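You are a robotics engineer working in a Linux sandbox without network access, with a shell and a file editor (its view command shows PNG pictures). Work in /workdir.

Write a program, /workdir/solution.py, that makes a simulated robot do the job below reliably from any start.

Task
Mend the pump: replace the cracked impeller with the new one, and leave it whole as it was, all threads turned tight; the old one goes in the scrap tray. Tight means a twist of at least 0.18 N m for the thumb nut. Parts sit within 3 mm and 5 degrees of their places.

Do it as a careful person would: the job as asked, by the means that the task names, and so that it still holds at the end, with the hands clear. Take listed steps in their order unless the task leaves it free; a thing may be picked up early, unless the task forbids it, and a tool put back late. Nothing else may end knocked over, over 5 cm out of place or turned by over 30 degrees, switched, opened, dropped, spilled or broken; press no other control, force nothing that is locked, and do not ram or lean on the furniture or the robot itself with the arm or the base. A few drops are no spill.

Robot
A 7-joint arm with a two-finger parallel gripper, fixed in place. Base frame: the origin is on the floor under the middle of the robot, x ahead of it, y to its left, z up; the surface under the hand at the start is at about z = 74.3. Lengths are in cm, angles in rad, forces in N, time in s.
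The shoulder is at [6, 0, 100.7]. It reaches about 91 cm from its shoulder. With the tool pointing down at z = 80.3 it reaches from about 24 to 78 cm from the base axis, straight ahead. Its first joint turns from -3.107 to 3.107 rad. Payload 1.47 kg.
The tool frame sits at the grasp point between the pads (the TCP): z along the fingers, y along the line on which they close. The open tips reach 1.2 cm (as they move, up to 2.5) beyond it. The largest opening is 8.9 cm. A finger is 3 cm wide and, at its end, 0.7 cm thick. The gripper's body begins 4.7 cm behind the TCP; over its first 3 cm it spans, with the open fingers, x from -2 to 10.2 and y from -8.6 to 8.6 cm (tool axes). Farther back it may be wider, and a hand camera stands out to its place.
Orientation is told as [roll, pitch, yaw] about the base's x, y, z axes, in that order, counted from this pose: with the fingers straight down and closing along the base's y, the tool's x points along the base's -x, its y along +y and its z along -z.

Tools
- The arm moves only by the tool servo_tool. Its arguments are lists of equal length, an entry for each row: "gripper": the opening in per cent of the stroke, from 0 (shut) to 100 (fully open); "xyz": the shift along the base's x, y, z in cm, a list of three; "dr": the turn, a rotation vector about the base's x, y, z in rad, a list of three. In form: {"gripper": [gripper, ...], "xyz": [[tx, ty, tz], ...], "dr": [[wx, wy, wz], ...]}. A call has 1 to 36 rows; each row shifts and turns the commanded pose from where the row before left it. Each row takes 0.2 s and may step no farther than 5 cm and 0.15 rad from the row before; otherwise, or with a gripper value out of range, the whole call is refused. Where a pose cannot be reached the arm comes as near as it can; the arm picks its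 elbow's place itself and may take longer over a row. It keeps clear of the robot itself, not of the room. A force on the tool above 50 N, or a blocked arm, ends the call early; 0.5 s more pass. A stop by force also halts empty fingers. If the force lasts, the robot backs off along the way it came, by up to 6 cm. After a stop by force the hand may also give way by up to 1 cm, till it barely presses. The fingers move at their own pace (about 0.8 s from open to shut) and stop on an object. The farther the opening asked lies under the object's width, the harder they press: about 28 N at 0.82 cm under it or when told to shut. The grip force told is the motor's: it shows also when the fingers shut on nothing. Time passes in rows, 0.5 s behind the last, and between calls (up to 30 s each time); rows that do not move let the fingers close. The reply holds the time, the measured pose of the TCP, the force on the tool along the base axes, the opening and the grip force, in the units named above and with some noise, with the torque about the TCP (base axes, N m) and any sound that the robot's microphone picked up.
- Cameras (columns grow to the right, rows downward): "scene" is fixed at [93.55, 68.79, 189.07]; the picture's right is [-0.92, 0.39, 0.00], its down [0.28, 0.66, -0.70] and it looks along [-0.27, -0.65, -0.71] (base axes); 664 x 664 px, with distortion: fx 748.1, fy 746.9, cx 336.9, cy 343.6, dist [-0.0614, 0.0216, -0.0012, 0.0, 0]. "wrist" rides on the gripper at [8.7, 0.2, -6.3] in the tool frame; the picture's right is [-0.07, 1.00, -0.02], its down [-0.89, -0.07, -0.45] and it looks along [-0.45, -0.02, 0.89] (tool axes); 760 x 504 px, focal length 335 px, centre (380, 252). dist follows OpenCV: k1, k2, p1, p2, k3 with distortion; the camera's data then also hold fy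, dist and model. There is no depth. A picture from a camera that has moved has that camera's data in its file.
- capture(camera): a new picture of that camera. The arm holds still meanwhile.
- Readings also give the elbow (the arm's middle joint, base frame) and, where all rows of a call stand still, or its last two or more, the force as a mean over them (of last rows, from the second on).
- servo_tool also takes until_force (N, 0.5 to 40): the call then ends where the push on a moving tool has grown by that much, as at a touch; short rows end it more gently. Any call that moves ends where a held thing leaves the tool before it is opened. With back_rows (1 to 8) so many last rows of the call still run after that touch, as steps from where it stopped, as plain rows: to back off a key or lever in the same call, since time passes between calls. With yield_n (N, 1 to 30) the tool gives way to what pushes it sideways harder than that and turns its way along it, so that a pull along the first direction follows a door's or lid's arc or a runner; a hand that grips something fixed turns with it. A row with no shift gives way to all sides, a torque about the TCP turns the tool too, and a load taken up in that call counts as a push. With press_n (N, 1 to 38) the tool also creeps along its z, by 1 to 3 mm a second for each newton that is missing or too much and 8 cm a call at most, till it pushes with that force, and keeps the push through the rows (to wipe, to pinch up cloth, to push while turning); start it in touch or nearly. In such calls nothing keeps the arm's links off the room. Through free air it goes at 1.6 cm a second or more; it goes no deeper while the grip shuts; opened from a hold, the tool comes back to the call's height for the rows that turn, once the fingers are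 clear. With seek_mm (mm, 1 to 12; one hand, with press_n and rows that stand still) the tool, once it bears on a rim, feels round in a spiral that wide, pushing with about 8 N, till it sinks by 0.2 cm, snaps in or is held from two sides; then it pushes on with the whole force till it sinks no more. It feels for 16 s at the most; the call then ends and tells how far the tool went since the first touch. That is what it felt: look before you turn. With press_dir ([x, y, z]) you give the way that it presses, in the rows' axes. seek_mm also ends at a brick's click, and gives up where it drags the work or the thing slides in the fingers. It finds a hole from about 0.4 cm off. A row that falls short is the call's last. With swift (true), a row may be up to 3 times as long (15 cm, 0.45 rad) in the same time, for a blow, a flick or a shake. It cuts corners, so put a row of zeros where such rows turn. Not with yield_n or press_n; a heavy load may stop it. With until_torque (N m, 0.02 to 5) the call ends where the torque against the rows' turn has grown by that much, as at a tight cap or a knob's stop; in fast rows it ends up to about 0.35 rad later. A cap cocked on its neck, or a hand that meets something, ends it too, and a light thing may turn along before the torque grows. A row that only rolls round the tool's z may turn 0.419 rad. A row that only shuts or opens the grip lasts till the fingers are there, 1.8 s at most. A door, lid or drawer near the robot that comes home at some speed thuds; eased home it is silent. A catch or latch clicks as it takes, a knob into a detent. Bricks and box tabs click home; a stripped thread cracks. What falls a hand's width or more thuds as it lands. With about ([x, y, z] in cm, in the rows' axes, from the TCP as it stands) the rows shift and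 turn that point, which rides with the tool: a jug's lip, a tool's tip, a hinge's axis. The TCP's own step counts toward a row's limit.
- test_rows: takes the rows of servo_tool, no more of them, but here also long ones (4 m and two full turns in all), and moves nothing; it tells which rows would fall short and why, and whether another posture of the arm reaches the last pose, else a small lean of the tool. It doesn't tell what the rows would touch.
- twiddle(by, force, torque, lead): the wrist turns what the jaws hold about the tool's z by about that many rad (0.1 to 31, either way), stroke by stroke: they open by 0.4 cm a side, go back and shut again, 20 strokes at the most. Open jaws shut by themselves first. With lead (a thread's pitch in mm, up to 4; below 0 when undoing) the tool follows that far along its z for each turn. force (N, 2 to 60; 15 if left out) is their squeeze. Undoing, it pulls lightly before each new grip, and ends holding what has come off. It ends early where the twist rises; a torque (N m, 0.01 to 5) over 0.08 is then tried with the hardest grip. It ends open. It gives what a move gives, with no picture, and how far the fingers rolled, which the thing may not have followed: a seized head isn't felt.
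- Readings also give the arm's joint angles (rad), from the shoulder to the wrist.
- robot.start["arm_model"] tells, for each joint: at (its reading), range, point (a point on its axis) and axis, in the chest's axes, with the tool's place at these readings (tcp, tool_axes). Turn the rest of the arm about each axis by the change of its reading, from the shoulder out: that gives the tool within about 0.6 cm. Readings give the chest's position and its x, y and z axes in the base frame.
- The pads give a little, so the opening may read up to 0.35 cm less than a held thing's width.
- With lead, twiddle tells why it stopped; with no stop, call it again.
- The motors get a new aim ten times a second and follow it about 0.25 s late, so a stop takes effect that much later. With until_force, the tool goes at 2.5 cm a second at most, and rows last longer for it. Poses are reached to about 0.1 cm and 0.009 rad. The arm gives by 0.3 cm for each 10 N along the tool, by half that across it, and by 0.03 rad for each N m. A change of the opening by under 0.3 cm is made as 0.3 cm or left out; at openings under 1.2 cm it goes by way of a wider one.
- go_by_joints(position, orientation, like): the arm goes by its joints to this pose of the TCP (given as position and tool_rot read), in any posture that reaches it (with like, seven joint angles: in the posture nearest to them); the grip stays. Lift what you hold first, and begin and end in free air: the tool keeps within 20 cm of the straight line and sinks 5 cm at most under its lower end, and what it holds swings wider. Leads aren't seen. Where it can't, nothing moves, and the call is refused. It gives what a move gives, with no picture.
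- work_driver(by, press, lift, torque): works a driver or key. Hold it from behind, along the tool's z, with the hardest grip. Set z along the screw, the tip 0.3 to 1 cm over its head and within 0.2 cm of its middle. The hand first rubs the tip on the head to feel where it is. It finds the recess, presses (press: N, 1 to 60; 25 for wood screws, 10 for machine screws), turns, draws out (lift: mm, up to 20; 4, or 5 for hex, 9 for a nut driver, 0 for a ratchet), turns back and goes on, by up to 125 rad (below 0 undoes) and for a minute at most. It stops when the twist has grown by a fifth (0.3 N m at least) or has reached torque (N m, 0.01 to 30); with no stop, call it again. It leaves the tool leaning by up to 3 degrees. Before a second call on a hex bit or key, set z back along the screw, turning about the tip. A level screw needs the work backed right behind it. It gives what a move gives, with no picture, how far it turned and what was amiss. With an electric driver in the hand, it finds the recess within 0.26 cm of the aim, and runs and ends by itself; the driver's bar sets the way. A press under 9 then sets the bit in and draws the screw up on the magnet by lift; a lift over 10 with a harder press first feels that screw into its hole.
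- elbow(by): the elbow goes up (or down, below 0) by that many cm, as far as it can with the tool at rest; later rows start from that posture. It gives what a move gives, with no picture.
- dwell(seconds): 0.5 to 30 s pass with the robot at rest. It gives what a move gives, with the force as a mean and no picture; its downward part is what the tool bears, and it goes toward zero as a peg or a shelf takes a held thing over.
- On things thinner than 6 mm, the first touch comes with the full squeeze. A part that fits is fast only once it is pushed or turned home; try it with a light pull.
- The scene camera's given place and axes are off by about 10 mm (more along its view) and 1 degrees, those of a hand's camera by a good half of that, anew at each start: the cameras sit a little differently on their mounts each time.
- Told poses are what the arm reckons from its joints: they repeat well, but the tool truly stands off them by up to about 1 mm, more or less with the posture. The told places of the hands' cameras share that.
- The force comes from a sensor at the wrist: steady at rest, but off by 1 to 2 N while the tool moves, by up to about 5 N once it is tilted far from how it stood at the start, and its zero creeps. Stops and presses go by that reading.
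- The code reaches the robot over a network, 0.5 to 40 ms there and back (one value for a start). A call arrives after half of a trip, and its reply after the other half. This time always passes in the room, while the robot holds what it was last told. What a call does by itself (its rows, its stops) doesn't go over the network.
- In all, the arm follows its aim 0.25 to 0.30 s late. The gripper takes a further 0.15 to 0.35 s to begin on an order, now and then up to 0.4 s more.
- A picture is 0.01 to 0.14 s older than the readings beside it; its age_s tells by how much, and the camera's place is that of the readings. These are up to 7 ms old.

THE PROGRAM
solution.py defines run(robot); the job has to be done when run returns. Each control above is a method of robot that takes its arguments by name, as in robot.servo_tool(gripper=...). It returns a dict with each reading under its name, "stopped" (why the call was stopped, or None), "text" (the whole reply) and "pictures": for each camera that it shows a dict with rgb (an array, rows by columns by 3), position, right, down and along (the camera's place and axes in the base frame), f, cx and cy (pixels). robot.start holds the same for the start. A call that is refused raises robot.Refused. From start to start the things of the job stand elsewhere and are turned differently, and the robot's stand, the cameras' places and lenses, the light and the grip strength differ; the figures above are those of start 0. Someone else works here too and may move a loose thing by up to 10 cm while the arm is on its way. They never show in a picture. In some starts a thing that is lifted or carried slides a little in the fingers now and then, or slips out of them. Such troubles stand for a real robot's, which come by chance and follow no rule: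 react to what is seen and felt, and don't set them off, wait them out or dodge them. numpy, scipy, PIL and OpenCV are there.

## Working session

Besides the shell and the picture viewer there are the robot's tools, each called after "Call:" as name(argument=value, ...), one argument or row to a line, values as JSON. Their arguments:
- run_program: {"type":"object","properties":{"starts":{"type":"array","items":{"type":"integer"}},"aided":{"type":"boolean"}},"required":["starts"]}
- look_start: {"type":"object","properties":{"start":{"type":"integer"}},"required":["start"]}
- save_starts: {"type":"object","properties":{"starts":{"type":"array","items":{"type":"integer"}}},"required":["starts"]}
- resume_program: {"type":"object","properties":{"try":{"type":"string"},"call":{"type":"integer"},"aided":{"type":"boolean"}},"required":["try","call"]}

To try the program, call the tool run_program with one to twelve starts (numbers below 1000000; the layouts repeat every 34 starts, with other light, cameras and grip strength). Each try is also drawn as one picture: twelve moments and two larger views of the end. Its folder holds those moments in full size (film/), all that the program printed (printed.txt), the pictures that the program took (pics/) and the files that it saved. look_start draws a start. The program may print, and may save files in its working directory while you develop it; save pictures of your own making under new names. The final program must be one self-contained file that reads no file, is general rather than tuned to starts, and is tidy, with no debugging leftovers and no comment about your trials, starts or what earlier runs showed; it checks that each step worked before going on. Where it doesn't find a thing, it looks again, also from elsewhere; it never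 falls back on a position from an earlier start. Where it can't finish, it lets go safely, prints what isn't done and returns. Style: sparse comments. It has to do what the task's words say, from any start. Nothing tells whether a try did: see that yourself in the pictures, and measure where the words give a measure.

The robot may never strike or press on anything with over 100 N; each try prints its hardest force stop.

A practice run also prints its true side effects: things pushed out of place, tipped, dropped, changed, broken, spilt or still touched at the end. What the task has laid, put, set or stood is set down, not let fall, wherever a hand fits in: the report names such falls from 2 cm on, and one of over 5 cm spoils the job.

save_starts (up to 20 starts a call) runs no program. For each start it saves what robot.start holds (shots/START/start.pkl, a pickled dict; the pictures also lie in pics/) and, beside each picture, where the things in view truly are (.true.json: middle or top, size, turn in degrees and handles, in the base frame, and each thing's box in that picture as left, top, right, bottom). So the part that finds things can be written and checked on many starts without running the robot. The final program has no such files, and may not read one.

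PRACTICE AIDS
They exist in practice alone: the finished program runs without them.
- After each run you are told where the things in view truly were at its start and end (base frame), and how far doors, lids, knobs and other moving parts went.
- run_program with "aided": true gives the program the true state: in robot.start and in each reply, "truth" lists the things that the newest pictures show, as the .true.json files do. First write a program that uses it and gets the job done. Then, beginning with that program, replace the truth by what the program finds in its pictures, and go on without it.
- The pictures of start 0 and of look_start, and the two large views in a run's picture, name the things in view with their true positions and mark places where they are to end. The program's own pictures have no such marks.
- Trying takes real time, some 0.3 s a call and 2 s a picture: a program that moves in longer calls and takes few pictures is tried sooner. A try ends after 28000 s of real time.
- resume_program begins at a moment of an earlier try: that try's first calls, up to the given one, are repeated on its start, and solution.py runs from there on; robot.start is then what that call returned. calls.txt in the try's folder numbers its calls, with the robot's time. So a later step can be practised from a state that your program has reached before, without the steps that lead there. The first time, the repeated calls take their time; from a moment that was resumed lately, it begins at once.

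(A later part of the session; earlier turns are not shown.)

```bash
cd /workdir && ls dev src && cat dev/t27.py && cat dev/lib.py && wc -l solution.py src/*
```

```text
dev:
D.json
audit.py
ba.py
base0.py
base1.py
build.sh
cal1.pkl
cal10.pkl
cal11.pkl
cal16.pkl
cal19.pkl
cal2.pkl
cal24.pkl
cal26.pkl
cal4.pkl
clean.sh
dims.py
ed.py
final_v2.py
hi.sh
lib.py
m0.py
m1.py
mont.py
mount0.npy
rest21.pkl
short.sh
t1.py
t10.py
t11.py
t12.py
t13.py
t14.py
t15.py
t16.py
t17.py
t18.py
t19.py
t2.py
t20.py
t21.py
t22.py
t23.py
t24.py
t25.py
t26.py
t27.py
t3.py
t4.py
t5.py
t6.py
t7.py
t8.py
t9.py
tail.py
tools.py
where.py
x1.py
x2.py
x3.py
x4.py
x5.py
x6.py
x7.py
x8.py

src:
p1_shapes.py
p2_parts.py
p3_vision.py
p4_table.py
p5_arm.py
p5b_bench.py
p6_job.py
p6b_job.py
p6c_job.py
exec(open('dev/lib.py').read())
r=Run2(47,6024); ims=[]
ns=r.find(r'seek +strainer = 0\.[45]\d st1.77')
for n in ns[:1]+ns[2:4]+ns[-1:]:
    j=r.job(n); p=j.bench.strainer; p.pose=parsepose(r.caps[n][2]); p.stance=p.stances[2]; v=r.view(n)
    s=j.bench.seek(v,p,True); print(n,s,p.stances.index(s.stance))
    v.rgb=(255*(v.rgb/255)**0.5).astype(np.uint8); ims.append(draw(v,s.stance.shape,s.pose))
sheet(ims,'v/o.png',2,560)
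im=np.array(Image.open('v/o.png')); Image.fromarray(im[im.any((1,2))]).save('v/o.png')
import glob
exec(''.join(open(f).read() for f in sorted(glob.glob('src/p[1-6]*.py'))+['dev/tools.py']))
import time,re
Pose.__repr__=lambda s:'<%s yaw %.1f tilt %.1f s %.3f>'%(s.p.round(2).tolist(),np.degrees(s.yaw),np.degrees(s.tilt),s.scale)
def truth(s):
    T={}
    for c in ('scene','wrist'):
        for t in json.load(open(f'shots/{s}/pics/000_{c}.true.json'))['things']:
            if 'centre' in t: T.setdefault(t['name'],t)
    return T
def truepump(s):
    T=truth(s%34); tp=T['pump strainer']
    return Pose(at_height(tp['centre'],T['new impeller']['foot_top_z'][0]),np.radians(tp['yaw']),tp['size'][0]/15.06)
def startviews(s):
    d=pickle.load(open(f'shots/{s}/start.pkl','rb'))
    tool=Pose(d['position'],Rotation.from_euler('xyz',d['tool_rot']).as_matrix()@TOOL_DOWN)
    return View(d['pictures']['wrist'],tool,d['finger_gap']),View(d['pictures']['scene']),d
def runviews(run,s):
    w,_,_=startviews(s); tic=w.told.inverse().compose(w.tool); mount=np.zeros(6); out=[]
    for f in sorted(glob.glob(f'runs/{run:03d}_start{s}/pics/*_wrist.png')):
        if '000_' in f: continue
        v=View(loadpic(f),mount=mount); v.tool=v.told.compose(tic); out.append(v)
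    return out
nuts=[make_nut(k) for k in (-1,1)]; strainer=make_strainer(); housing=make_housing(); imp=make_impeller('i'); pump=make_pump(nuts+[strainer,housing])
import zlib
def dec(x):
    if x[0]=='P': return Pose(*x[1:])
    if x[0]=='T': return x[1]
    if x[0]=='D': return {dec(k):dec(v) for k,v in x[1]}
    if x[0]=='L': return [dec(v) for v in x[2]]
    return x[1]
class Run:
    """pictures of a run by call number, with the calibrated mount"""
    def __init__(s,run,start):
        s.dir=d=f'runs/{run:03d}_start{start}'; s.start=start
        fs=sorted(glob.glob(d+'/state_*.bin'),key=lambda f:int(re.findall(r'_(\d+)\.bin',f)[0]))
        st=pickle.loads(zlib.decompress(open(fs[-1],'rb').read())); s.job=dec(st['job']); s.arm=dec(st['arm']); s.parts=[dec(p) for p in st['parts']]
        s.pump=s.job['pump']; s.lines=open(d+'/log.txt').read().split('\n')
        pics=sorted((f for f in glob.glob(d+'/pics/*.png') if '/000_' not in f),key=lambda f:int(f.split('/')[-1].split('_')[0])); s.caps={}; gap=8.88; k=0
        for i,l in enumerate(s.lines):
            m=re.search(r' gap ([\d.]+)',l)
            if m: gap=float(m[1])
            m=re.match(r'  #(\d+) capture',l)
            if m and k<len(pics): s.caps[int(m[1])]=(pics[k],gap,s.lines[i+1]); k+=1
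    def view(s,n):
        f,gap,_=s.caps[n]
        if 'scene' in f: return View(loadpic(f))
        v=View(loadpic(f),gap=gap,mount=s.arm['mount'].copy()); v.tool=v.told.compose(s.arm['tool_in_camera']); return v
    def find(s,pat): return [n for n,(f,g,l) in s.caps.items() if re.search(pat,l)]
def parsepose(l):
    m=re.search(r'<\[([^\]]+)\] yaw ([-\d.]+) tilt ([\d.]+) s ([\d.]+)>',l)
    return m and Pose([float(x) for x in m[1].split(',')],np.radians(float(m[2])),float(m[4]))
HANDF=Pose([0,0,0],TOOL_DOWN)
class Fake:
    def __init__(s,start): s.start=pickle.load(open(f'shots/{start%34}/start.pkl','rb'))
def surveyed(r):
    j=Job(Fake(r.start)); b=j.bench; b.pump=r.pump; V=[r.view(n) for n in list(r.caps)[:8]][::-1]
    for v in V+[r.view(n) for n in list(r.caps)[8:] if 'wrist' in r.caps[n][0]]*0:
        b.tray=b.tray or find_tray(v,b.pump)
    b.take_stock(V); return j,V
Stance.__repr__=lambda s:'st%.2f'%s.tilt
Sighting.__repr__=lambda s:'%.2f %s %s'%s
def dec2(x,parts):
    if x[0]=='P': return Pose(*x[1:])
    if x[0]=='T': return parts[x[1]]
    if x[0]=='S': return parts[x[1][0]].stances[x[1][1]]
    if x[0]=='D': return {dec2(k,parts):dec2(v,parts) for k,v in x[1]}
    if x[0]=='L': return dict(list=list,tuple=tuple,set=set)[x[1]](dec2(v,parts) for v in x[2])
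    return x[1].astype(float) if getattr(x[1],'dtype',0)==np.float16 else x[1]
class Run2:
    """new-format runs: job state at a call, and views by call number"""
    def __init__(s,run,start):
        s.dir=d=f'runs/{run:03d}_start{start}'; s.start=start
        s.states=sorted(int(re.findall(r'_(\d+)\.bin',f)[0]) for f in glob.glob(d+'/state_*.bin'))
        s.lines=open(d+'/log.txt').read().split('\n')
        pics=sorted((f for f in glob.glob(d+'/pics/*.png') if '/000_' not in f),key=lambda f:int(f.split('/')[-1].split('_')[0])); s.caps={}; gap=8.88; k=0
        for i,l in enumerate(s.lines):
            m=re.search(r' gap ([\d.]+)',l)
            if m: gap=float(m[1])
            m=re.match(r'  #(\d+) capture',l)
            if m and k<len(pics): s.caps[int(m[1])]=(pics[k],gap,s.lines[i+1]); k+=1
        s.last=s.job(10**6)
    def job(s,n):
        n=max([k for k in s.states if k<=n] or s.states[:1])
        st=pickle.loads(zlib.decompress(open(f'{s.dir}/state_{n}.bin','rb').read()))
        j=Job(Fake(s.start)); P=j.bench.parts; vars(j.bench).update(dec2(st['bench'],P)); vars(j.arm).update(dec2(st['arm'],P)); j.bench.plan=Plan(j.bench.pump)
        for p,q in zip(P,st["parts"]): vars(p).update({k:v for k,v in dec2(q,P).items() if k!="stances"})
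        return j
    def view(s,n):
        f,gap,_=s.caps[n]
        if 'scene' in f: return View(loadpic(f))
        v=View(loadpic(f),gap=gap,mount=s.last.arm.mount.copy()); v.tool=v.told.compose(s.last.arm.tool_in_camera); return v
    def find(s,pat): return [n for n,(f,g,l) in s.caps.items() if re.search(pat,l)]
  1812 solution.py
   200 src/p1_shapes.py
   183 src/p2_parts.py
   246 src/p3_vision.py
    75 src/p4_table.py
   170 src/p5_arm.py
   211 src/p5b_bench.py
   195 src/p6_job.py
   276 src/p6b_job.py
   256 src/p6c_job.py
  3624 total
```

```bash
cd /workdir && diff dev/final_v2.py solution.py
```

```text
316c316
<         self.sweep = np.linalg.norm(shape.rows[:, :2] - self.handle[:2], axis=1).max()
---
>         self.sweep = np.linalg.norm((shape.rows[:, :3] - self.handle - self.waist * UP)[:, [0, 2]], axis=1).max()
348a349,354
>     all_round = strainer_shape()
>     all_round = all_round.only(all_round.rows[:, 2] >= EAR)
>     all_round.include(underside.only(underside.rows[:, 2] == 0))
>     all_round.cylinder(0, 3.01, 0, EAR)
>     all_round.rod(0.2 * UP, 2.9 * UP, 2.5, 6)
>     stances += [Toppled(all_round, 1.77, 2.6 * UP, 5.2, spin=np.pi / 2 + rolled) for rolled in (0.0, -0.22, 0.22)]
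548c554,555
<     sketch = sketch or (Stance(stance.shape.only(rings), 0.0) if rings.any() else stance)
---
>     thinned = stance.shape.only(slice(None, None, 3 if len(rings) > 300 else 1))
>     sketch = sketch or (Stance(stance.shape.only(rings), 0.0) if rings.any() else Stance(thinned, stance.period))
870,871c877,878
< # The agreement from which a shape is worth a closer look, counts as seen, and ends a search.
< LIKELY, SURE, PLAIN = 0.33, 0.5, 0.6
---
> # The agreement from which a shape is worth a closer look, counts as seen, needs no other view, and no other stance.
> LIKELY, SURE, PLAIN, CERTAIN = 0.33, 0.5, 0.6, 0.76
1017a1025,1026
>             if not nearby and any(seen.merit > CERTAIN for seen in found):
>                 break
1335c1344
<                 if part.stance is stance and abs(turned) < 0.15:
---
>                 if part.stance.tilt == stance.tilt and abs(turned) < 0.15:
1421c1430
<         lay = PITCHES[0] - 0.085 * max(stance.span - 1.5, 0)
---
>         lay = PITCHES[0] - 0.085 * max(min(stance.span, stance.sweep) - 1.5, 0)
```

```bash
cd /workdir && cat src/p2_parts.py src/p5b_bench.py
```

```text
# ---------------------------------------------------------------- the pump's parts
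# Nominal sizes; the pump's true scale is measured. A part's frame is at the middle of its
# foot, with x along the line of the studs (the impeller's: along its bore).

STUD, STUD_TOP = 6.4, 15.8
PLATE, IMPELLER_SEAT, SHAFT_TOP = 12.23, 12.45, 14.07
BODY, EAR = 2.29, 0.49
BOARD = (10.0, 8.0, 1.12)
SPOUT_X, SPOUT_END, SPOUT_RADIUS = -1.21, -8.46, 1.145
TRAY, TRAY_FLOOR = (11.8, 9.8, 2.5), 0.4


def nut_shape():
    shape = Shape(0.2)
    shape.cylinder(0, 1.295, 0.65, 1.59, foot=True)
    shape.ring(0, 1.61, 0.302)
    shape.rod(0.55 * UP, 1.7 * UP, 1.295, 4)
    shape.cylinder(0, 0.79, 0.03, 0.61, foot=True)
    shape.ring(0, 0, 0.41)
    shape.rod(0 * UP, 0.6 * UP, 0.79, 2)
    return shape


def strainer_shape():
    shape = Shape()
    shape.cylinder(0, 2.5, 0, 2.715)
    shape.cylinder(0, 3.01, 0, 0.22)
    shape.box([-6, -0.59, 0], [6, 0.59, EAR + 0.1])
    for side in (-1, 1):
        shape.cylinder(side * STUD, 1.087, 0, EAR)
        shape.ring(side * STUD, EAR, 0.333)
        for y in (-0.593, 0.593):
            shape.line([side * 3.0, y, EAR], [side * 5.4, y, EAR], 7)
    return shape


def housing_shape():
    shape = Shape()
    shape.cylinder(0, 4.007, 0, BODY, foot=True)
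    shape.cylinder(0, 1.893, 0, 3.706)
    shape.ring(0, 3.706, 1.463)
    for side in (-1, 1):
        shape.cylinder(side * STUD, 1.004, 0, BODY, foot=True)
        shape.ring(side * STUD, BODY, 0.33)
        shape.box([side * 4.8 - 1, -0.61, 0], [side * 4.8 + 1, 0.61, BODY + 0.1])
        for y in (-0.608, 0.608):
            shape.line([side * 4.0, y, BODY], [side * 5.6, y, BODY], 5)
    shape.rod([SPOUT_X, -4.2, 1.19], [SPOUT_X, SPOUT_END, 1.19], SPOUT_RADIUS, 12)
    shape.box([SPOUT_X - 0.8, SPOUT_END, 0.5], [SPOUT_X + 0.8, -3.6, 1.9])
    return shape


def impeller_shape():
    shape = Shape()
    shape.outline(rectangle(0.461, 0.327), 2.63, 5)
    shape.cylinder(0, 2.895, 0, 0.305, foot=True)
    shape.cylinder(0, 0.905, 0, 2.53)
    shape.cylinder(0, 0.808, 0, 2.63)
    for k in range(6):
        vane = [r * heading(k * np.pi / 3 + a) + 1.53 * UP for r, a in ((1, -0.018), (1.96, 0.083), (2.85, 0.333))]
        for a, b in zip(vane, vane[1:]):
            side = 0.13 * np.cross(UP, unit(b - a))
            shape.line(a + side, b + side, 3)
            shape.line(a - side, b - side, 3)
    return shape


def motor_shape():
    shape = Shape()
    shape.cylinder(0, 5.99, 11.06, PLATE, foot=True)
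    shape.cylinders.append((0, 5.3, 0, 11.5))
    shape.outline(rectangle(*BOARD[:2]), BOARD[2], 20)
    shape.box([-BOARD[0], -BOARD[1], -5], BOARD)
    for side in (-1, 1):
        shape.box([side * 6.3 - 0.9, -4, 0], [side * 6.3 + 0.9, 4, 6.1])
        shape.box([side * 6.39 - 1.39, -1.42, 11.3], [side * 6.39 + 1.39, 1.42, PLATE + 0.1])
        shape.line([side * 7.78, -0.9, PLATE], [side * 7.78, 0.9, PLATE], 4)
        for y in (-1.42, 1.42):
            shape.line([side * 6.0, y, PLATE], [side * 7.4, y, PLATE], 4)
    return shape


def tray_shape():
    shape = Shape()
    x, y, z = np.multiply(TRAY, [0.5, 0.5, 1])
    shape.outline(rectangle(x, y), z, 10)
    for side in (-1, 1):
        shape.box([side * (x - 0.4) - 0.4, -y, 0], [side * (x - 0.4) + 0.4, y, z])
        shape.box([-x, side * (y - 0.4) - 0.4, 0], [x, side * (y - 0.4) + 0.4, z])
    return shape


class Stance:
    """A way for a thing to rest, in an upright frame on the support under its middle.
    period: the turn after which it is the same; width, tips: the grip's size and the fingertips'
    height; aliases: turns that look alike; detail: picks the edge points that tell these apart."""

    def __init__(self, shape, period, width=0.0, tips=0.0, aliases=(0.0,), detail=None):
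        self.shape, self.period, self.width, self.tips, self.aliases = shape, period, width, tips, aliases
        self.detail = shape.only(detail(shape.rows)) if detail else shape
        self.height = shape.rows[:, 2].max()
        self.span = np.linalg.norm(shape.rows[:, :2], axis=1).max()
        self.tilt, self.handle = 0.0, np.zeros(3)


class Toppled(Stance):
    """The stance of a thing spun about z and then tilted about y. hold: the point of it to grip."""

    def __init__(self, shape, tilt, hold, width, period=2 * np.pi, spin=0.0, **looks):
        turned = turn([0, tilt, 0]) @ yaw_matrix(spin)
        frame = Pose(-hold[2] * turned[:, 2], turned)
        self.waist = -frame.to_world(shape.rows[:, :3])[:, 2].min()
        shape = shape.moved(frame.shifted(self.waist * UP))
        super().__init__(shape, period, width, max(self.waist - 0.9, 0.3), **looks)
        self.tilt, self.handle = tilt, frame.to_world(hold)
        self.sweep = np.linalg.norm((shape.rows[:, :3] - self.handle - self.waist * UP)[:, [0, 2]], axis=1).max()


class Part:
    def __init__(self, name, stances, x, z):
        self.name, self.stances, self.seat = name, stances, Pose([x, 0, z])
        self.upright = self.stance = stances[0]
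        self.pose = self.in_hand = self.colour = None
        self.misses = []  # places where it was thought to be, and was not


def on_spout(rows):
    return np.abs(rows[:, 6]) == SPOUT_RADIUS


def on_bore(rows):
    return np.hypot(rows[:, 0], rows[:, 1]) < 0.6


def make_nut(side):
    shape, hold = nut_shape(), 1.13 * UP
    on_edge, on_collar, propped = np.pi / 2, 0.89, 2.45
    stances = [Stance(shape, 0.0, 2.56, 0.35), Toppled(shape, np.pi, hold, 2.56, 0.0)]
    stances += [Toppled(shape, tilt, hold, 2.56) for tilt in (on_edge, on_collar, propped)]
    return Part("thumb nut", stances, side * STUD, PLATE + BODY + EAR)


def make_strainer():
    underside = strainer_shape()
    underside.ring(0, 0, 3.01)
    underside.ring(0, 0, 2.1)
    underside.rows[underside.rows[:, 2] == EAR, 2] = 0
    stances = [Stance(strainer_shape(), np.pi, 5.2, 1.0), Toppled(underside, np.pi, 0.1 * UP, 6.0, np.pi)]
    all_round = strainer_shape()
    all_round = all_round.only(all_round.rows[:, 2] >= EAR)
    all_round.include(underside.only(underside.rows[:, 2] == 0))
    all_round.cylinder(0, 3.01, 0, EAR)
    all_round.rod(0.2 * UP, 2.9 * UP, 2.5, 6)
    stances += [Toppled(all_round, 1.77, 2.6 * UP, 5.2, spin=np.pi / 2 + rolled) for rolled in (0.0, -0.22, 0.22)]
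    return Part("strainer", stances, 0, PLATE + BODY)


def make_housing():
    underside = housing_shape()
    underside = underside.only(underside.rows[:, 2] > 0)
    underside.rows[underside.rows[:, 2] == BODY, 2] = 0
    underside.ring(0, 0, 3.42)
    looks = dict(aliases=(0.0, np.pi), detail=on_spout)
    stances = [Stance(housing_shape(), 2 * np.pi, 3.8, BODY + 0.22, **looks),
               Toppled(underside, np.pi, [SPOUT_X, -6.3, 1.6], 2 * SPOUT_RADIUS, spin=-np.pi / 2, **looks)]
    return Part("housing", stances, 0, PLATE)


def make_impeller(name):
    shape = impeller_shape()
    rings = shape.only(shape.rows[:, 7] > 0)
    stances = [Stance(shape, np.pi, 1.83, 1.67, (0.0, np.pi / 3, -np.pi / 3), on_bore),
               Toppled(rings, 2.56, 0.15 * UP, 5.75)]
    return Part(name, stances, 0, IMPELLER_SEAT)


def make_pump(parts):
    shape = motor_shape()
    for part in parts:
        shape.include(part.upright.shape, part.seat.p[0], part.seat.p[2])
    return Stance(shape, 2 * np.pi, aliases=(0.0, np.pi), detail=on_spout)


# ---------------------------------------------------------------- what is where

# The agreement from which a shape is worth a closer look, counts as seen, needs no other view, and no other stance.
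LIKELY, SURE, PLAIN, CERTAIN = 0.33, 0.5, 0.6, 0.76
YELLOW = (0.26, 0.68, 0.98)

Sighting = namedtuple("Sighting", "merit stance pose", defaults=(0.0, None, None))


def hand_points(gap):
    """Points on the fingers (the first 18), their links, the camera and the wrist, in the tool's frame."""
    tip = finger_reach(gap)
    fingers = [[x, side * (gap / 2 + out), tip - up] for out, up in ((0, 0), (0.7, 0), (1.4, 2.5), (4.2, 6))
               for x in (-1.5, 0, 1.5) for side in (-1, 1)]
    camera = list(product((6.5, 10.5), (-4, 0, 4), (-4.7, -8)))
    wrist = [r * heading(a) - back * UP for r, back in ((3.5, 8), (4.5, 12), (4.5, 16), (4.5, 20), (8, 25))
             for a in np.arange(8) * np.pi / 4]
    return np.vstack([fingers, camera, wrist])


class Bench:
    """The pump, its parts, the tray and the table round them."""

    def __init__(self, shoulder):
        self.shoulder = shoulder
        self.nuts = [make_nut(side) for side in (-1, 1)]
        self.strainer, self.housing = make_strainer(), make_housing()
        self.old, self.new = make_impeller("cracked impeller"), make_impeller("new impeller")
        self.new.colour = np.array(YELLOW)
        self.covers = [self.housing, self.strainer] + self.nuts
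        self.impellers = [self.old, self.new]
        self.parts = self.covers + self.impellers
        self.whole, self.motor = make_pump(self.covers), motor_shape()
        self.pump = self.tray = self.plan = None
        self.bare = self.openness = self.tabletop = self.doubtful = self.spot_cost = None

    @property
    def scale(self):
        return self.pump.scale

    @property
    def table(self):
        return self.pump.p[2]

    @property
    def top(self):
        return self.table + self.whole.height * self.scale

    def home(self, part):
        return self.pump.compose(part.seat)

    def is_home(self, part):
        offset = self.home(part).to_local(part.pose.p)
        return part.stance is part.upright and np.hypot(*offset[:2]) < 0.6 and abs(offset[2]) < 0.9

    def in_tray(self, point):
        return (np.abs(self.tray.to_local(point)) < np.multiply(TRAY, [0.42, 0.42, 0.8])).all()

    def on_pump(self, point):
        return point[2] > self.table + 4

    def take_stock(self, views):
        """Notes the covers' places and colours, and maps the table."""
        for part in self.covers:
            part.pose = self.home(part)
            self.note_colour(part, views)
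        plan = self.plan = Plan(self.pump)
        plain, seen = np.sum([plain_cells(view, self.pump) for view in views], axis=0)
        self.bare = plain > 0.5 * seen
        self.openness = plan.share(self.bare, 2)
        out = plan.distance(self.shoulder)
        known = plan.clearance((plain == 0) & (board_distance(self.pump, plan.points) > 2)) < 4
        self.tabletop = known & (out > 20) & (out < 85)
        # Whatever stands behind the pump may be tall.
        self.doubtful = (plan.clearance(known) < 4) & (out > flat_distance(self.pump.p, self.shoulder))
        # Parts are best laid near the pump and far from the table's edges.
        cost = 0.02 * plan.distance(self.pump.p) - 2 * plan.share(self.bare & (out < 78), 11)
        self.spot_cost = np.where((out > 32) & (out < 66), cost, np.inf)

    def note_colour(self, part, views):
        seen = [colours_inside(view, part.stance.shape, part.pose) for view in views]
        part.colour = np.median(np.vstack(seen), axis=0)

    def solids(self, but):
        others = [(part.stance.shape, part.pose) for part in self.parts if part is not but and part.pose]
        return [(self.motor, self.pump), (tray_shape(), self.tray)] + others

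    # ------------------------------------------------------------ finding things in a picture

    def find_tray(self, view):
        """Notes where the tray stands; tells whether the view shows all of it."""
        shape, on_table = tray_shape(), self.plan.share(self.tabletop, 5) > 0.2
        patches = [patch for patch in red_patches(view, self.pump)
                   if self.plan.lookup(on_table, patch.p) and board_distance(self.pump, patch.p) > 1]
        poses = [fit([view], shape, patch.spun(angle), [1, 1, 0, 0, 0, 0.2, 0.02], (14, 12, 9, 6, 4, 3, 2))
                 for patch in patches for angle in (0, np.pi / 2)]
        best = max(poses, key=lambda pose: agreement(view, shape, pose) - 2 * abs(pose.scale - 1), default=None)
        if not best or agreement(view, shape, best) < 0.42 or Edges(view, shape, best).keep.mean() < 0.85:
            return False
        self.tray = best
        self.tabletop |= self.plan.distance(best.p) < 12
        return True

    def levels(self):
        """The heights at which a part may rest, each with a test of where."""
        def off_board(points):
            return (np.abs(self.pump.to_local(points)[..., :2]) > np.subtract(BOARD[:2], 0.5)).any(-1)

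        def on_board(points):
            return board_distance(self.pump, points) < 0.5

        def over_motor(points):
            return np.linalg.norm(self.pump.to_local(points)[..., :2], axis=-1) < STUD + 1.5

        high = [PLATE, SHAFT_TOP, PLATE + BODY + EAR / 2, STUD_TOP, self.whole.height]
        levels = [(0.0, off_board), (BOARD[2], on_board)] + [(z, over_motor) for z in high]
        return [(self.table + z * self.scale, where) for z, where in levels]

    def sighting(self, view, part, stance, pose, doubt=0.0):
        """Rates a pose by edges and colour; lower where another part is seen, or this one was sought in vain."""
        seen = colours_inside(view, stance.shape, pose)
        in_view = len(seen) / len(stance.shape.rows)
        merit = agreement(view, stance.shape, pose) - doubt - 0.5 * max(0.55 - in_view, 0)
        if part.colour is not None and len(seen):
            merit -= 0.5 * max(0.7 - likeness(seen, part.colour).mean(), 0)
        sight = unit(pose.p - view.camera().p)
        for other in self.nuts + self.impellers:
            if other is not part and other.pose and other.upright.span >= part.upright.span:
                apart = other.pose.p - pose.p
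                merit -= 0.4 * (np.linalg.norm(apart - 0.65 * sight * (sight @ apart)) < other.upright.span + 0.3)
        return Sighting(merit - 0.1 * sum(np.linalg.norm(pose.p - miss) < 1.5 for miss in part.misses), stance, pose)

    def seek(self, view, part, nearby=False, stances=None):
        """The likeliest sighting of a part: close to where it was last, or else anywhere."""
        eye, solids, levels = view.camera().p, self.solids(part), self.levels()
        if nearby:
            places = [(at_height(part.pose.p, z), 2, where) for z, where in levels if abs(z - part.pose.p[2]) < 1.3]
        else:
            places = [(at_height(self.pump.p, z), 9 if self.on_pump(z * UP) else 50, where) for z, where in levels]
        found = []
        for stance, (centre, radius, where) in product(stances or part.stances, places):
            def allowed(points):
                fine = where(points) & self.plan.lookup(self.tabletop, points)
                for shape, pose in solids:
                    fine[fine] = ~shape.hides(pose.to_local(points[fine]), pose.to_local(eye))
                return fine

            for pose in search(view, stance, centre, radius, (self.scale,), 8 if radius > 9 else 2, allowed=allowed):
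                pose = fit([view], stance.shape, pose, [1, 1, 0.02, 0, 0, 0.2 * bool(stance.period), 0])
                found.append(self.sighting(view, part, stance, turned_right(view, stance, pose)))
            if not nearby and any(seen.merit > CERTAIN for seen in found):
                break
        found.sort(key=lambda seen: -seen.merit)
        if not found or found[0].merit < SURE + 0.2:
            for _, stance, pose in found[:3] + [(0, part.stance, part.pose)] * nearby:
                found += self.leaning(view, part, stance, pose)
        return max(found, key=lambda seen: seen.merit, default=Sighting())

    def leaning(self, view, part, stance, level):
        """Sightings of a part that is propped up on something."""
        lean = min(0.7 / stance.span, 0.4)
        for tip in [np.zeros(3)] + [lean * heading(k * np.pi / 2) for k in range(4)]:
            start = level.swung(turn(tip), level.to_world(UP * stance.height / 2))
            pose = fit([view], stance.shape, start, [1, 1, 0.4, 0.1, 0.1, 0.2 * bool(stance.period), 0])
            if pose.p[2] > self.table - 0.15 and abs(pose.p[2] - level.p[2]) < 1.3 and pose.tilt < 0.7:
                yield self.sighting(view, part, stance, pose, doubt=0.12)

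    def shows_seated(self, view, part):
        """Whether the view shows the part on its seat, neither shifted nor turned."""
        home, stance = self.home(part), part.upright
        poses = [fit([view], stance.shape, pose, [0.3, 0.3, 0.05, 0, 0, 0.1, 0])
                 for pose in [home] + search(view, stance, home.p, 1, (self.scale,), 2)]
        best = turned_right(view, stance, max(poses, key=lambda pose: agreement(view, stance.shape, pose)))
        in_place = flat_distance(best.p, home.p) < 0.3 and abs(wrap(best.yaw - home.yaw, stance.period)) < 0.08
        return in_place and agreement(view, stance.shape, best) > LIKELY

    def believe(self, part, seen):
        """Takes a sighting as true. A symmetrical part is taken to have turned the least that it can have."""
        pose, period = seen.pose, seen.stance.period
        if period and part.pose:
            pose = pose.spun(period * np.round(wrap(part.pose.yaw - pose.yaw) / period))
        part.stance, part.pose = seen.stance, pose

    # ------------------------------------------------------------ room for the hand and for parts

    def crowding(self, part, tools, gap):
        """For each pose of the tool, how much is in the hand's way; from about 1 on it would touch."""
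        hand = hand_points(gap)
        points = np.array([tool.to_world(hand) for tool in tools])
        room = np.min([pose.scale * shape.distance(pose.to_local(points)) for shape, pose in self.solids(part)], axis=0)
        fingers, body = points[:, :12], points[:, 18:]
        low = body[..., 2] < self.table + 5
        unsure = self.plan.lookup(self.doubtful, body) | low & ~self.plan.lookup(self.bare, body)
        return (2.5 * np.maximum(0.5 - room[:, :18].min(1), 0) + 0.5 * np.maximum(2.5 - room[:, 18:].min(1), 0)
                + 2.5 * unsure.mean(1) + 0.3 * (1 - self.plan.lookup(self.openness, fingers).min(1)))

    def open_spots(self, part, shunned):
        """The best bare places for a part, and the room round each cell of the plan."""
        plan, free = self.plan, self.bare & (self.plan.distance(self.tray.p) > 8)
        for shape, pose in self.solids(part):
            free &= shape.distance(pose.to_local(plan.points + UP * 0.3)) > 1
        for point in shunned:
            free &= plan.distance(point) > part.stance.span
        room = plan.clearance(free)
        chosen = (room > 2 + min(part.stance.span, 3)) & (np.indices(room.shape) % 4 == 0).all(0)
        chosen &= np.isfinite(self.spot_cost)
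        if not chosen.any():
            raise Trouble(f"there is no room to set the {part.name} down")
        return plan.points[chosen][np.argsort(self.spot_cost[chosen])[:150]], room
```

```bash
cd /workdir && sed -n 1,246p src/p3_vision.py
```

```text
# ---------------------------------------------------------------- pictures

def fingers_shape(gap):
    """The fingers and their links, generously, in the tool's frame."""
    shape, tip = Shape(), finger_reach(gap)
    for side in (-1, 1):
        for width, half, end in ((1.0, 1.7, tip + 0.2), (1.8, 1.8, tip - 1.6), (5.5, 2.2, tip - 3.6)):
            y = sorted([side * (gap / 2 - 0.1), side * (gap / 2 + width)])
            shape.box([-half, y[0], -7.0], [half, y[1], end])
    return shape


class View:
    """A picture with its camera, and the hand as it stood then."""

    def __init__(self, picture, tool=None, gap=STROKE, mount=None):
        self.rgb = np.asarray(picture["rgb"], np.uint8)
        self.told = Pose(picture["position"],
                         np.column_stack([picture[k] for k in ("right", "down", "along")]))
        self.focal = np.array([picture["f"], picture.get("fy", picture["f"])], float)
        self.centre = np.array([picture["cx"], picture["cy"]], float) - 0.5
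        self.lens = np.array(picture.get("dist", np.zeros(5)), float)
        self.size = np.array(self.rgb.shape[1::-1])
        self.tool, self.gap = tool, gap
        self.mount = np.zeros(6) if mount is None else mount
        self.tone = np.log(cv2.GaussianBlur(self.rgb.astype(np.float32), (0, 0), 0.7) + 25)

    def camera(self, mount=None):
        return self.told.nudged(np.r_[self.mount if mount is None else mount, 0])

    def project(self, points, camera=None):
        q = (camera or self.camera()).to_local(points)
        xy = q[..., :2] / np.maximum(q[..., 2:], 0.1)
        if self.lens.any():
            k1, k2, p1, p2, k3 = self.lens
            x, y = np.clip(xy[..., 0], -2, 2), np.clip(xy[..., 1], -2, 2)
            r2 = x * x + y * y
            k = 1 + r2 * (k1 + r2 * (k2 + r2 * k3))
            xy = np.stack([x * k + 2 * p1 * x * y + p2 * (r2 + 2 * x * x),
                           y * k + 2 * p2 * x * y + p1 * (r2 + 2 * y * y)], -1)
        return xy * self.focal + self.centre

    def shows(self, points, margin=3):
        """Which points are in the frame and not behind the fingers."""
        px = self.project(points)
        inside = ((px > margin) & (px < self.size - 1 - margin)).all(-1)
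        if self.tool is not None:
            eye = self.tool.to_local(self.camera().p)
            inside &= ~fingers_shape(self.gap).hides(self.tool.to_local(points), eye)
        return inside

    def sample(self, image, px):
        px = px.astype(np.float32)
        return cv2.remap(image, px[..., 0], px[..., 1], cv2.INTER_LINEAR, borderMode=cv2.BORDER_REPLICATE)

    @cached_property
    def edge_field(self):
        """Edge direction as a double-angle vector, of length up to 1."""
        gx = cv2.Sobel(self.tone, cv2.CV_32F, 1, 0, scale=1 / 8)
        gy = cv2.Sobel(self.tone, cv2.CV_32F, 0, 1, scale=1 / 8)
        parts = np.dstack([(gx * gx - gy * gy).mean(2), (2 * gx * gy).mean(2), (gx * gx + gy * gy).mean(2)])
        parts = cv2.GaussianBlur(parts, (0, 0), 1.5)
        return parts[..., :2] / (parts[..., 2:] + 4 * np.median(parts[..., 2]) + 3e-5)


class Edges:
    """The edge points of a shape that a view should show."""

    def __init__(self, view, shape, pose):
        eye = pose.to_local(view.camera().p)
        points, tangents = shape.seen_from(eye)
        self.keep = ~shape.hides(points, eye) & view.shows(pose.to_world(points))
        self.view, self.points, self.tangents = view, points[self.keep], tangents[self.keep]
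        self.px = view.project(pose.to_world(self.points))
        self.along = unit(view.project(pose.to_world(self.points + 0.02 * self.tangents)) - self.px)
        self.normal = self.along[:, ::-1] * [1, -1]

    def match(self, reach):
        """Offset to the likeliest picture edge across each point, and its clearness (0 to 1)."""
        if not len(self.px):
            return np.zeros(0), np.zeros(0)
        steps = np.arange(-np.ceil(reach) - 1.5, np.ceil(reach) + 1.6, 0.5)
        across = self.px[:, None] + steps[:, None] * self.normal[:, None]
        profile = np.mean([self.view.sample(self.view.tone, across + k * self.along[:, None])
                           for k in (-2, -1, 0, 1, 2)], 0)
        slope = np.sqrt(((profile[:, 2:] - profile[:, :-2]) ** 2).mean(2))
        left, middle, right = slope[:, :-2], slope[:, 1:-1], slope[:, 2:]
        offset = steps[2:-2] + 0.25 * (right - left) / np.maximum(2 * middle - left - right, 1e-6)
        clear = np.where((middle >= left) & (middle > right), middle ** 2 / (middle ** 2 + 0.02 ** 2), 0)
        merit = clear * np.sqrt(middle) * np.exp(-0.5 * (offset / (0.6 * reach)) ** 2)
        best = np.arange(len(merit)), merit.argmax(1)
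        return np.where(merit[best] > 0, offset[best], 0), np.where(merit[best] > 0, clear[best], 0)


def fit(views, shape, start, spread, reaches=(7, 6, 5, 4, 4, 3, 3, 2, 2), mount_spread=None):
    """Moves a shape onto the pictures' edges. spread: how far each of Pose.nudged's seven
    values may be off. With mount_spread, the views' shared camera mount is fitted too."""
    spread = np.r_[spread, np.zeros(6) if mount_spread is None else mount_spread]
    free = np.flatnonzero(spread)
    x = np.r_[np.zeros(7), views[0].mount]
    for reach in reaches:
        pose = start.nudged(x)
        normal, gradient = np.diag(spread[free] ** -2.0), -x[free] / spread[free] ** 2
        for view in views:
            edges = Edges(view, shape, pose)
            offset, clear = edges.match(reach)
            columns = []
            for i in free:
                y = x + 1e-4 * (np.arange(13) == i)
                moved = view.project(start.nudged(y).to_world(edges.points), view.camera(y[7:] if i > 6 else None))
                columns.append(((moved - edges.px) * edges.normal).sum(1) / 1e-4)
            jacobian = np.column_stack(columns)
            weight = clear / (1 + (offset / (0.35 * reach)) ** 2)
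            normal = normal + jacobian.T @ (jacobian * weight[:, None])
            gradient = gradient + jacobian.T @ (offset * weight)
        x[free] += np.linalg.solve(normal, gradient)
        if mount_spread is not None:
            views[0].mount[:] = x[7:]
    return start.nudged(x)


def reconcile(sightings, shape, spread, mount_spread):
    """The one upright pose, and the camera mount, that best explain where each view saw the shape."""
    points, first = shape.rows[::20, :3], sightings[0][1]
    start = Pose(first.p, first.yaw, first.scale)
    seen = [view.project(pose.to_world(points)) for view, pose in sightings]
    spread = np.r_[spread, mount_spread]

    def misfit(weights):
        x = weights * spread
        world = start.nudged(x).to_world(points)
        return np.concatenate([(view.project(world, view.camera(x[7:])) - px).ravel()
                               for (view, _), px in zip(sightings, seen)] + [weights])

    x = spread * least_squares(misfit, np.zeros(13), loss="soft_l1").x
    sightings[0][0].mount[:] = x[7:]
    return start.nudged(x)


def agreement(view, shape, pose):
    """The share of a shape's visible edge points that lie on an edge of the picture:
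    the mean of that for all, and that for the direction in which it is least."""
    edges = Edges(view, shape, pose)
    offset, clear = edges.match(2)
    marks = clear * np.exp(-0.5 * (offset / 0.9) ** 2)
    facing = (edges.normal @ np.array([heading(a)[:2] for a in np.arange(6) * np.pi / 6]).T) ** 2
    least = (marks @ facing / (facing.sum(0) + 1)).min()
    return float(marks.sum() / max(len(marks), 0.3 * len(shape.rows)) + least) / 2


def edge_scores(view, shape, pose, shifts):
    """How well the shape lies on edges, for each shift of it from this pose."""
    edges = Edges(view, shape, pose)
    if len(edges.px) < 4:
        return np.zeros(len(shifts))
    nx, ny = edges.normal.T
    field = view.sample(view.edge_field, view.project(pose.to_world(edges.points) + shifts[:, None]))
    marks = field[..., 0] * (nx * nx - ny * ny) + field[..., 1] * 2 * nx * ny
    return marks.sum(1) / max(len(nx), 0.5 * len(shape.rows))


def square_grid(count, step):
    line = (np.arange(count) - (count - 1) / 2) * step
    return np.array([[x, y, 0.0] for x in line for y in line])


def search(view, stance, near, radius, scales, keep, sketch=None, allowed=None):
    """Likely poses of a stance within radius of near and at its height. The wide search
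    goes by the sketch, or else by the rings round an upright axis, and where allowed."""
    rings = stance.shape.rows[:, 7] > 0
    thinned = stance.shape.only(slice(None, None, 3 if len(rings) > 300 else 1))
    sketch = sketch or (Stance(stance.shape.only(rings), 0.0) if rings.any() else Stance(thinned, stance.period))
    yaws = np.arange(0, sketch.period, min(1.4 / sketch.span, 0.42)) if sketch.period else [0.0]
    eye, level = view.camera().p, near[2] + sketch.shape.rows[:, 2].mean()
    tile, peaks = min(2 * radius, max(0.25 * (eye[2] - level), 1)), []
    for shift in square_grid(int(np.ceil(2 * radius / tile)), tile):
        centre = near + shift
        px = view.project(at_height(centre, level))
        if np.linalg.norm(shift) > radius + tile / 2 or (np.abs(px - view.size / 2) > view.size / 2 + 30).any():
            continue
        step = max(2.2 * np.linalg.norm(at_height(centre, level) - eye) / view.focal[0], 0.06)
        shifts = square_grid(int(np.ceil(tile / step)), step)
        if allowed:
            shifts = shifts[allowed(at_height(centre, level) + shifts)]
        for scale in scales if len(shifts) else []:
            for yaw in yaws:
                scores = edge_scores(view, sketch.shape, Pose(centre, yaw, scale), shifts)
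                peaks.append((scores.max(), centre + shifts[scores.argmax()], scale, step))
    found = []
    for _, centre, scale, step in sorted(peaks, key=lambda peak: -peak[0]):
        if len(found) == keep:
            break
        if any(flat_distance(centre, other.p) < 3 * step for other in found):
            continue
        shifts = square_grid(5, 0.6 * step)
        yaws = np.arange(0, stance.period, np.clip(1.2 * step / stance.span, 0.04, 0.15)) if stance.period else [0.0]
        table = np.array([edge_scores(view, stance.shape, Pose(centre, yaw, scale), shifts) for yaw in yaws])
        i, j = np.unravel_index(table.argmax(), table.shape)
        found.append(Pose(centre + shifts[j], yaws[i], scale))
    return found


def turned_right(view, stance, pose):
    """Of the turns that look alike, the one that the telling detail bears out, or else one that hides it."""
    def merit(other):
        return agreement(view, stance.detail, other) if Edges(view, stance.detail, other).keep.mean() > 0.2 else 0.25

    return max((pose.spun(alias) for alias in stance.aliases), key=merit)


def colours(view, points):
    """Two hue values and, counting less, the brightness at each point."""
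    red, green, blue = view.sample(view.tone, view.project(points)[None])[0].T
    return np.c_[np.tanh(1.5 * (red - green)), np.tanh(green - blue), 0.2 * green]


def colours_inside(view, shape, pose):
    points = shape.rows[:, :3]
    points = pose.to_world(0.75 * points + 0.25 * points.mean(0))
    return colours(view, points)[view.shows(points)]


def likeness(seen, colour):
    return 1 / (1 + (np.linalg.norm(seen - colour, axis=-1) / 0.3) ** 4)


def find_in_hand(view, stance, expected):
    """A held part's pose, which may have slid, swung or turned between the pads; None if it is not made out."""
    tool, shape = view.tool, stance.shape
    pivot = tool.to_world(UP * (finger_reach(view.gap) - 0.5))
    shifts = square_grid(21, 0.1)[:, [0, 2, 1]] @ tool.R.T
    tried = []
    for swing in np.arange(-6, 7) * 0.06:
        for twist in np.arange(-15, 16) * 0.03 if stance.period else [0.0]:
            pose = expected.swung(turn(tool.R[:, 1] * swing) @ turn(expected.R[:, 2] * twist), pivot)
            scores = edge_scores(view, shape, pose, shifts)
            tried.append((scores.max(), pose.shifted(shifts[scores.argmax()])))
    slid = [pose for _, pose in sorted(tried, key=lambda entry: -entry[0])[:4]]
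    spin = 0.05 * bool(stance.period)
    steady = [fit([view], shape, start, [0.3, 0.3, 0.3, 0, 0, spin, 0])
              for start in (expected, Pose(slid[0].p, expected.R, expected.scale))]
    loose = [fit([view], shape, start, [0.3, 0.3, 0.3, 0.05, 0.05, spin, 0]) for start in slid]
    merits = [agreement(view, shape, pose) - 0.03 * (pose in loose) for pose in steady + loose]
    return (steady + loose)[np.argmax(merits)] if max(merits) > 0.4 else None
```

```bash
cd /workdir && grep -n -E "seek|capture|locate|right" runs/048_start6024/log.txt | cut -c1-170 | head -120
```

```text
3:> locate strainer @ 160
6:  #163 capture
7:< seek  strainer True [st0.00] = 0.83 st0.00 <[66.33, -7.58, 75.07] yaw 60.1 tilt 0.0 s 0.992>  
12:  #166 capture
13:< seek  strainer = 0.74 st0.00 <[66.37, -7.54, 75.09] yaw 60.0 tilt 0.0 s 0.992> (2.7s) 
24:  #174 capture
44:> locate strainer @ 189
47:  #192 capture
48:< seek  strainer True [st1.77] = 0.19 st1.77 <[66.99, -5.41, 75.07] yaw 41.4 tilt 0.0 s 0.992>  
49:< seek  strainer = 0.80 st1.77 <[35.56, -63.05, 75.07] yaw 151.9 tilt 0.0 s 0.992> (29.3s) 
55:  #196 capture
56:< seek  strainer = 0.47 st1.77 <[36.36, -61.5, 76.18] yaw -124.6 tilt 16.5 s 0.992> (4.1s) 
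63:  #201 capture
64:< seek  strainer = 0.21 st1.77 <[36.22, -62.44, 75.07] yaw 153.6 tilt 0.0 s 0.992> (4.2s) 
65:> locate strainer @ 201
68:  #204 capture
69:< seek  strainer True [st1.77] = 0.10 st1.77 <[36.32, -60.21, 75.07] yaw -117.3 tilt 0.0 s 0.992>  
70:< seek  strainer = 0.38 st1.77 <[58.7, -66.72, 75.07] yaw 59.1 tilt 0.0 s 0.992> (20.0s) 
72:  #206 capture
73:< seek  strainer True [st1.77] = 0.48 st1.77 <[37.09, -61.28, 75.07] yaw -120.2 tilt 0.0 s 0.992>  
74:< seek  strainer = 0.57 st1.77 <[30.89, -57.66, 75.07] yaw -120.6 tilt 0.0 s 0.992> (34.4s) 
76:  #208 capture
77:< seek  strainer True [st1.77] = 0.51 st1.77 <[34.98, -60.06, 75.25] yaw -123.9 tilt 14.1 s 0.992>  
78:< seek  strainer = 0.57 st0.00 <[67.14, -13.49, 75.07] yaw 179.7 tilt 0.0 s 0.992> (41.1s) 
80:  #210 capture
81:< seek  strainer True [st1.77] = 0.26 st1.77 <[35.56, -64.28, 75.07] yaw 67.4 tilt 0.0 s 0.992>  
82:< seek  strainer = 0.63 st3.14 <[67.32, -14.01, 75.07] yaw 174.9 tilt 0.0 s 0.992> (46.1s) 
88:  #214 capture
89:< seek  strainer = 0.65 st3.14 <[67.47, -13.81, 75.08] yaw 175.2 tilt 0.0 s 0.992> (3.4s) 
103:  #225 capture
112:> locate strainer @ 229
115:  #232 capture
116:< seek  strainer True [st3.14] = 0.78 st3.14 <[44.72, -8.77, 75.05] yaw 63.0 tilt 0.0 s 0.992>  
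121:  #235 capture
122:< seek  strainer = 0.56 st3.14 <[44.78, -8.73, 75.06] yaw 62.9 tilt 0.0 s 0.992> (2.7s) 
134:  #244 capture
141:=== right
143:> locate strainer @ 248
146:  #251 capture
147:< seek  strainer True [st3.14] = 0.79 st3.14 <[44.74, -8.79, 75.05] yaw 62.5 tilt 0.0 s 0.992>  
152:  #254 capture
153:< seek  strainer = 0.57 st3.14 <[44.79, -8.75, 75.05] yaw 62.5 tilt 0.0 s 0.992> (3.3s) 
168:> locate strainer @ 265
171:  #268 capture
172:< seek  strainer True [st1.77] = 0.18 st1.77 <[44.1, -9.32, 75.07] yaw -24.0 tilt 0.0 s 0.992>  
173:< seek  strainer = 0.83 st0.00 <[45.17, -6.63, 75.06] yaw 98.1 tilt 0.0 s 0.992>  
179:  #272 capture
180:< seek  strainer = 0.75 st0.00 <[45.18, -6.53, 75.06] yaw 98.1 tilt 0.0 s 0.992> (3.0s) 
194:  #281 capture
203:> locate strainer @ 285
206:  #288 capture
207:< seek  strainer True [st0.00] = 0.85 st0.00 <[66.13, -7.65, 75.07] yaw 59.4 tilt 0.0 s 0.992>  
212:  #291 capture
213:< seek  strainer = 0.73 st0.00 <[66.24, -7.54, 75.1] yaw 59.4 tilt 0.0 s 0.992> (3.2s) 
224:  #299 capture
244:> locate strainer @ 314
247:  #317 capture
248:< seek  strainer True [st1.77] = 0.57 st1.77 <[67.0, -9.19, 74.92] yaw -95.8 tilt 16.4 s 0.992>  
249:< seek  strainer = 0.68 st1.77 <[35.64, -62.82, 75.07] yaw 151.9 tilt 0.0 s 0.992> (55.2s) 
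255:  #321 capture
256:< seek  strainer = 0.52 st1.77 <[39.16, -62.53, 74.96] yaw -121.0 tilt 7.2 s 0.992> (3.9s) 
263:  #326 capture
264:< seek  strainer = 0.21 st1.77 <[41.82, -64.31, 75.07] yaw -21.9 tilt 0.0 s 0.992> (3.8s) 
265:> locate strainer @ 326
268:  #329 capture
269:< seek  strainer True [st1.77] = 0.09 st1.77 <[38.09, -61.09, 75.07] yaw -126.8 tilt 0.0 s 0.992>  
270:< seek  strainer = 0.34 st1.77 <[58.44, -66.34, 75.07] yaw 59.6 tilt 0.0 s 0.992> (18.9s) 
272:  #331 capture
273:< seek  strainer True [st1.77] = 0.53 st1.77 <[41.1, -63.56, 75.07] yaw -120.3 tilt 0.0 s 0.992>  
274:< seek  strainer = 0.52 st1.77 <[43.06, -64.72, 75.07] yaw -120.4 tilt 0.0 s 0.992> (34.0s) 
276:  #333 capture
277:< seek  strainer True [st1.77] = 0.55 st1.77 <[41.04, -63.64, 75.07] yaw -120.4 tilt 0.0 s 0.992>  
278:< seek  strainer = 0.69 st1.77 <[27.5, -55.7, 75.07] yaw -120.0 tilt 0.0 s 0.992> (41.6s) 
284:  #337 capture
285:< seek  strainer = 0.20 st1.77 <[27.17, -58.59, 75.07] yaw 161.2 tilt 0.0 s 0.992> (4.1s) 
286:> locate strainer @ 337
289:  #340 capture
290:< seek  strainer True [st1.77] = 0.09 st1.77 <[28.19, -53.86, 75.07] yaw -123.6 tilt 0.0 s 0.992>  
291:< seek  strainer = 0.36 st1.77 <[51.35, -62.36, 75.07] yaw 59.1 tilt 0.0 s 0.992> (21.7s) 
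293:  #342 capture
294:< seek  strainer True [st1.77] = 0.47 st1.77 <[25.7, -54.74, 75.07] yaw -120.1 tilt 0.0 s 0.992>  
295:< seek  strainer = 0.56 st1.77 <[23.45, -53.42, 75.07] yaw -120.4 tilt 0.0 s 0.992> (45.5s) 
297:  #344 capture
298:< seek  strainer True [st1.77] = 0.36 st1.77 <[26.51, -55.09, 75.01] yaw -123.9 tilt 14.7 s 0.992>  
299:< seek  strainer = 0.61 st1.77 <[20.03, -51.51, 75.07] yaw -121.1 tilt 0.0 s 0.992> (34.7s) 
305:  #348 capture
306:< seek  strainer = 0.15 st1.77 <[18.06, -53.44, 75.07] yaw -42.0 tilt 0.0 s 0.992> (4.1s) 
307:> locate strainer @ 348
310:  #351 capture
311:< seek  strainer True [st1.77] = 0.11 st1.77 <[19.12, -50.17, 75.07] yaw -122.3 tilt 0.0 s 0.992>  
312:< seek  strainer = 0.36 st1.77 <[43.17, -57.6, 75.07] yaw 59.0 tilt 0.0 s 0.992> (21.2s) 
314:  #353 capture
315:< seek  strainer True [st1.77] = 0.49 st1.77 <[18.73, -50.67, 75.07] yaw -120.8 tilt 0.0 s 0.992>  
316:< seek  strainer = 0.58 st1.77 <[74.66, -43.23, 75.07] yaw -86.4 tilt 0.0 s 0.992> (47.1s) 
318:  #355 capture
319:< seek  strainer True [st1.77] = 0.48 st1.77 <[18.67, -50.8, 75.07] yaw -121.2 tilt 0.0 s 0.992>  
320:< seek  strainer = 0.51 st1.77 <[25.59, -54.62, 75.18] yaw -127.4 tilt 28.5 s 0.992> (29.0s) 
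322:  #357 capture
323:< seek  strainer True [st1.77] = 0.24 st1.77 <[16.46, -54.72, 75.23] yaw 54.6 tilt 30.6 s 0.992>  
324:< seek  strainer = 0.50 st1.77 <[60.91, -28.56, 92.79] yaw -99.5 tilt 5.3 s 0.992> (46.3s) 
326:  #359 capture
327:< seek  strainer True [st1.77] = -0.49 st1.77 <[20.03, -51.51, 75.07] yaw -121.1 tilt 0.0 s 0.992>  
328:< seek  strainer = 0.75 st1.77 <[66.29, -9.01, 75.07] yaw -92.7 tilt 0.0 s 0.992> (42.4s) 
334:  #363 capture
335:< seek  strainer = 0.49 st1.77 <[66.53, -9.12, 75.09] yaw -93.4 tilt 5.2 s 0.992> (4.0s) 
348:  #373 capture
355:=== right
357:> locate strainer @ 377
360:  #380 capture
361:< seek  strainer True [st1.77] = 0.62 st1.77 <[44.83, -8.7, 75.06] yaw -116.0 tilt 0.0 s 0.992>  
366:  #383 capture
367:< seek  strainer = 0.59 st1.77 <[44.88, -8.69, 75.03] yaw -115.9 tilt 0.0 s 0.992> (4.2s) 
382:> locate strainer @ 394
385:  #397 capture
386:< seek  strainer True [st0.00] = 0.83 st0.00 <[45.02, -8.61, 75.06] yaw 166.1 tilt 0.0 s 0.992>  
392:  #401 capture
393:< seek  strainer = 0.82 st0.00 <[45.12, -8.58, 75.09] yaw 166.1 tilt 0.0 s 0.992> (2.9s) 
409:  #412 capture
```

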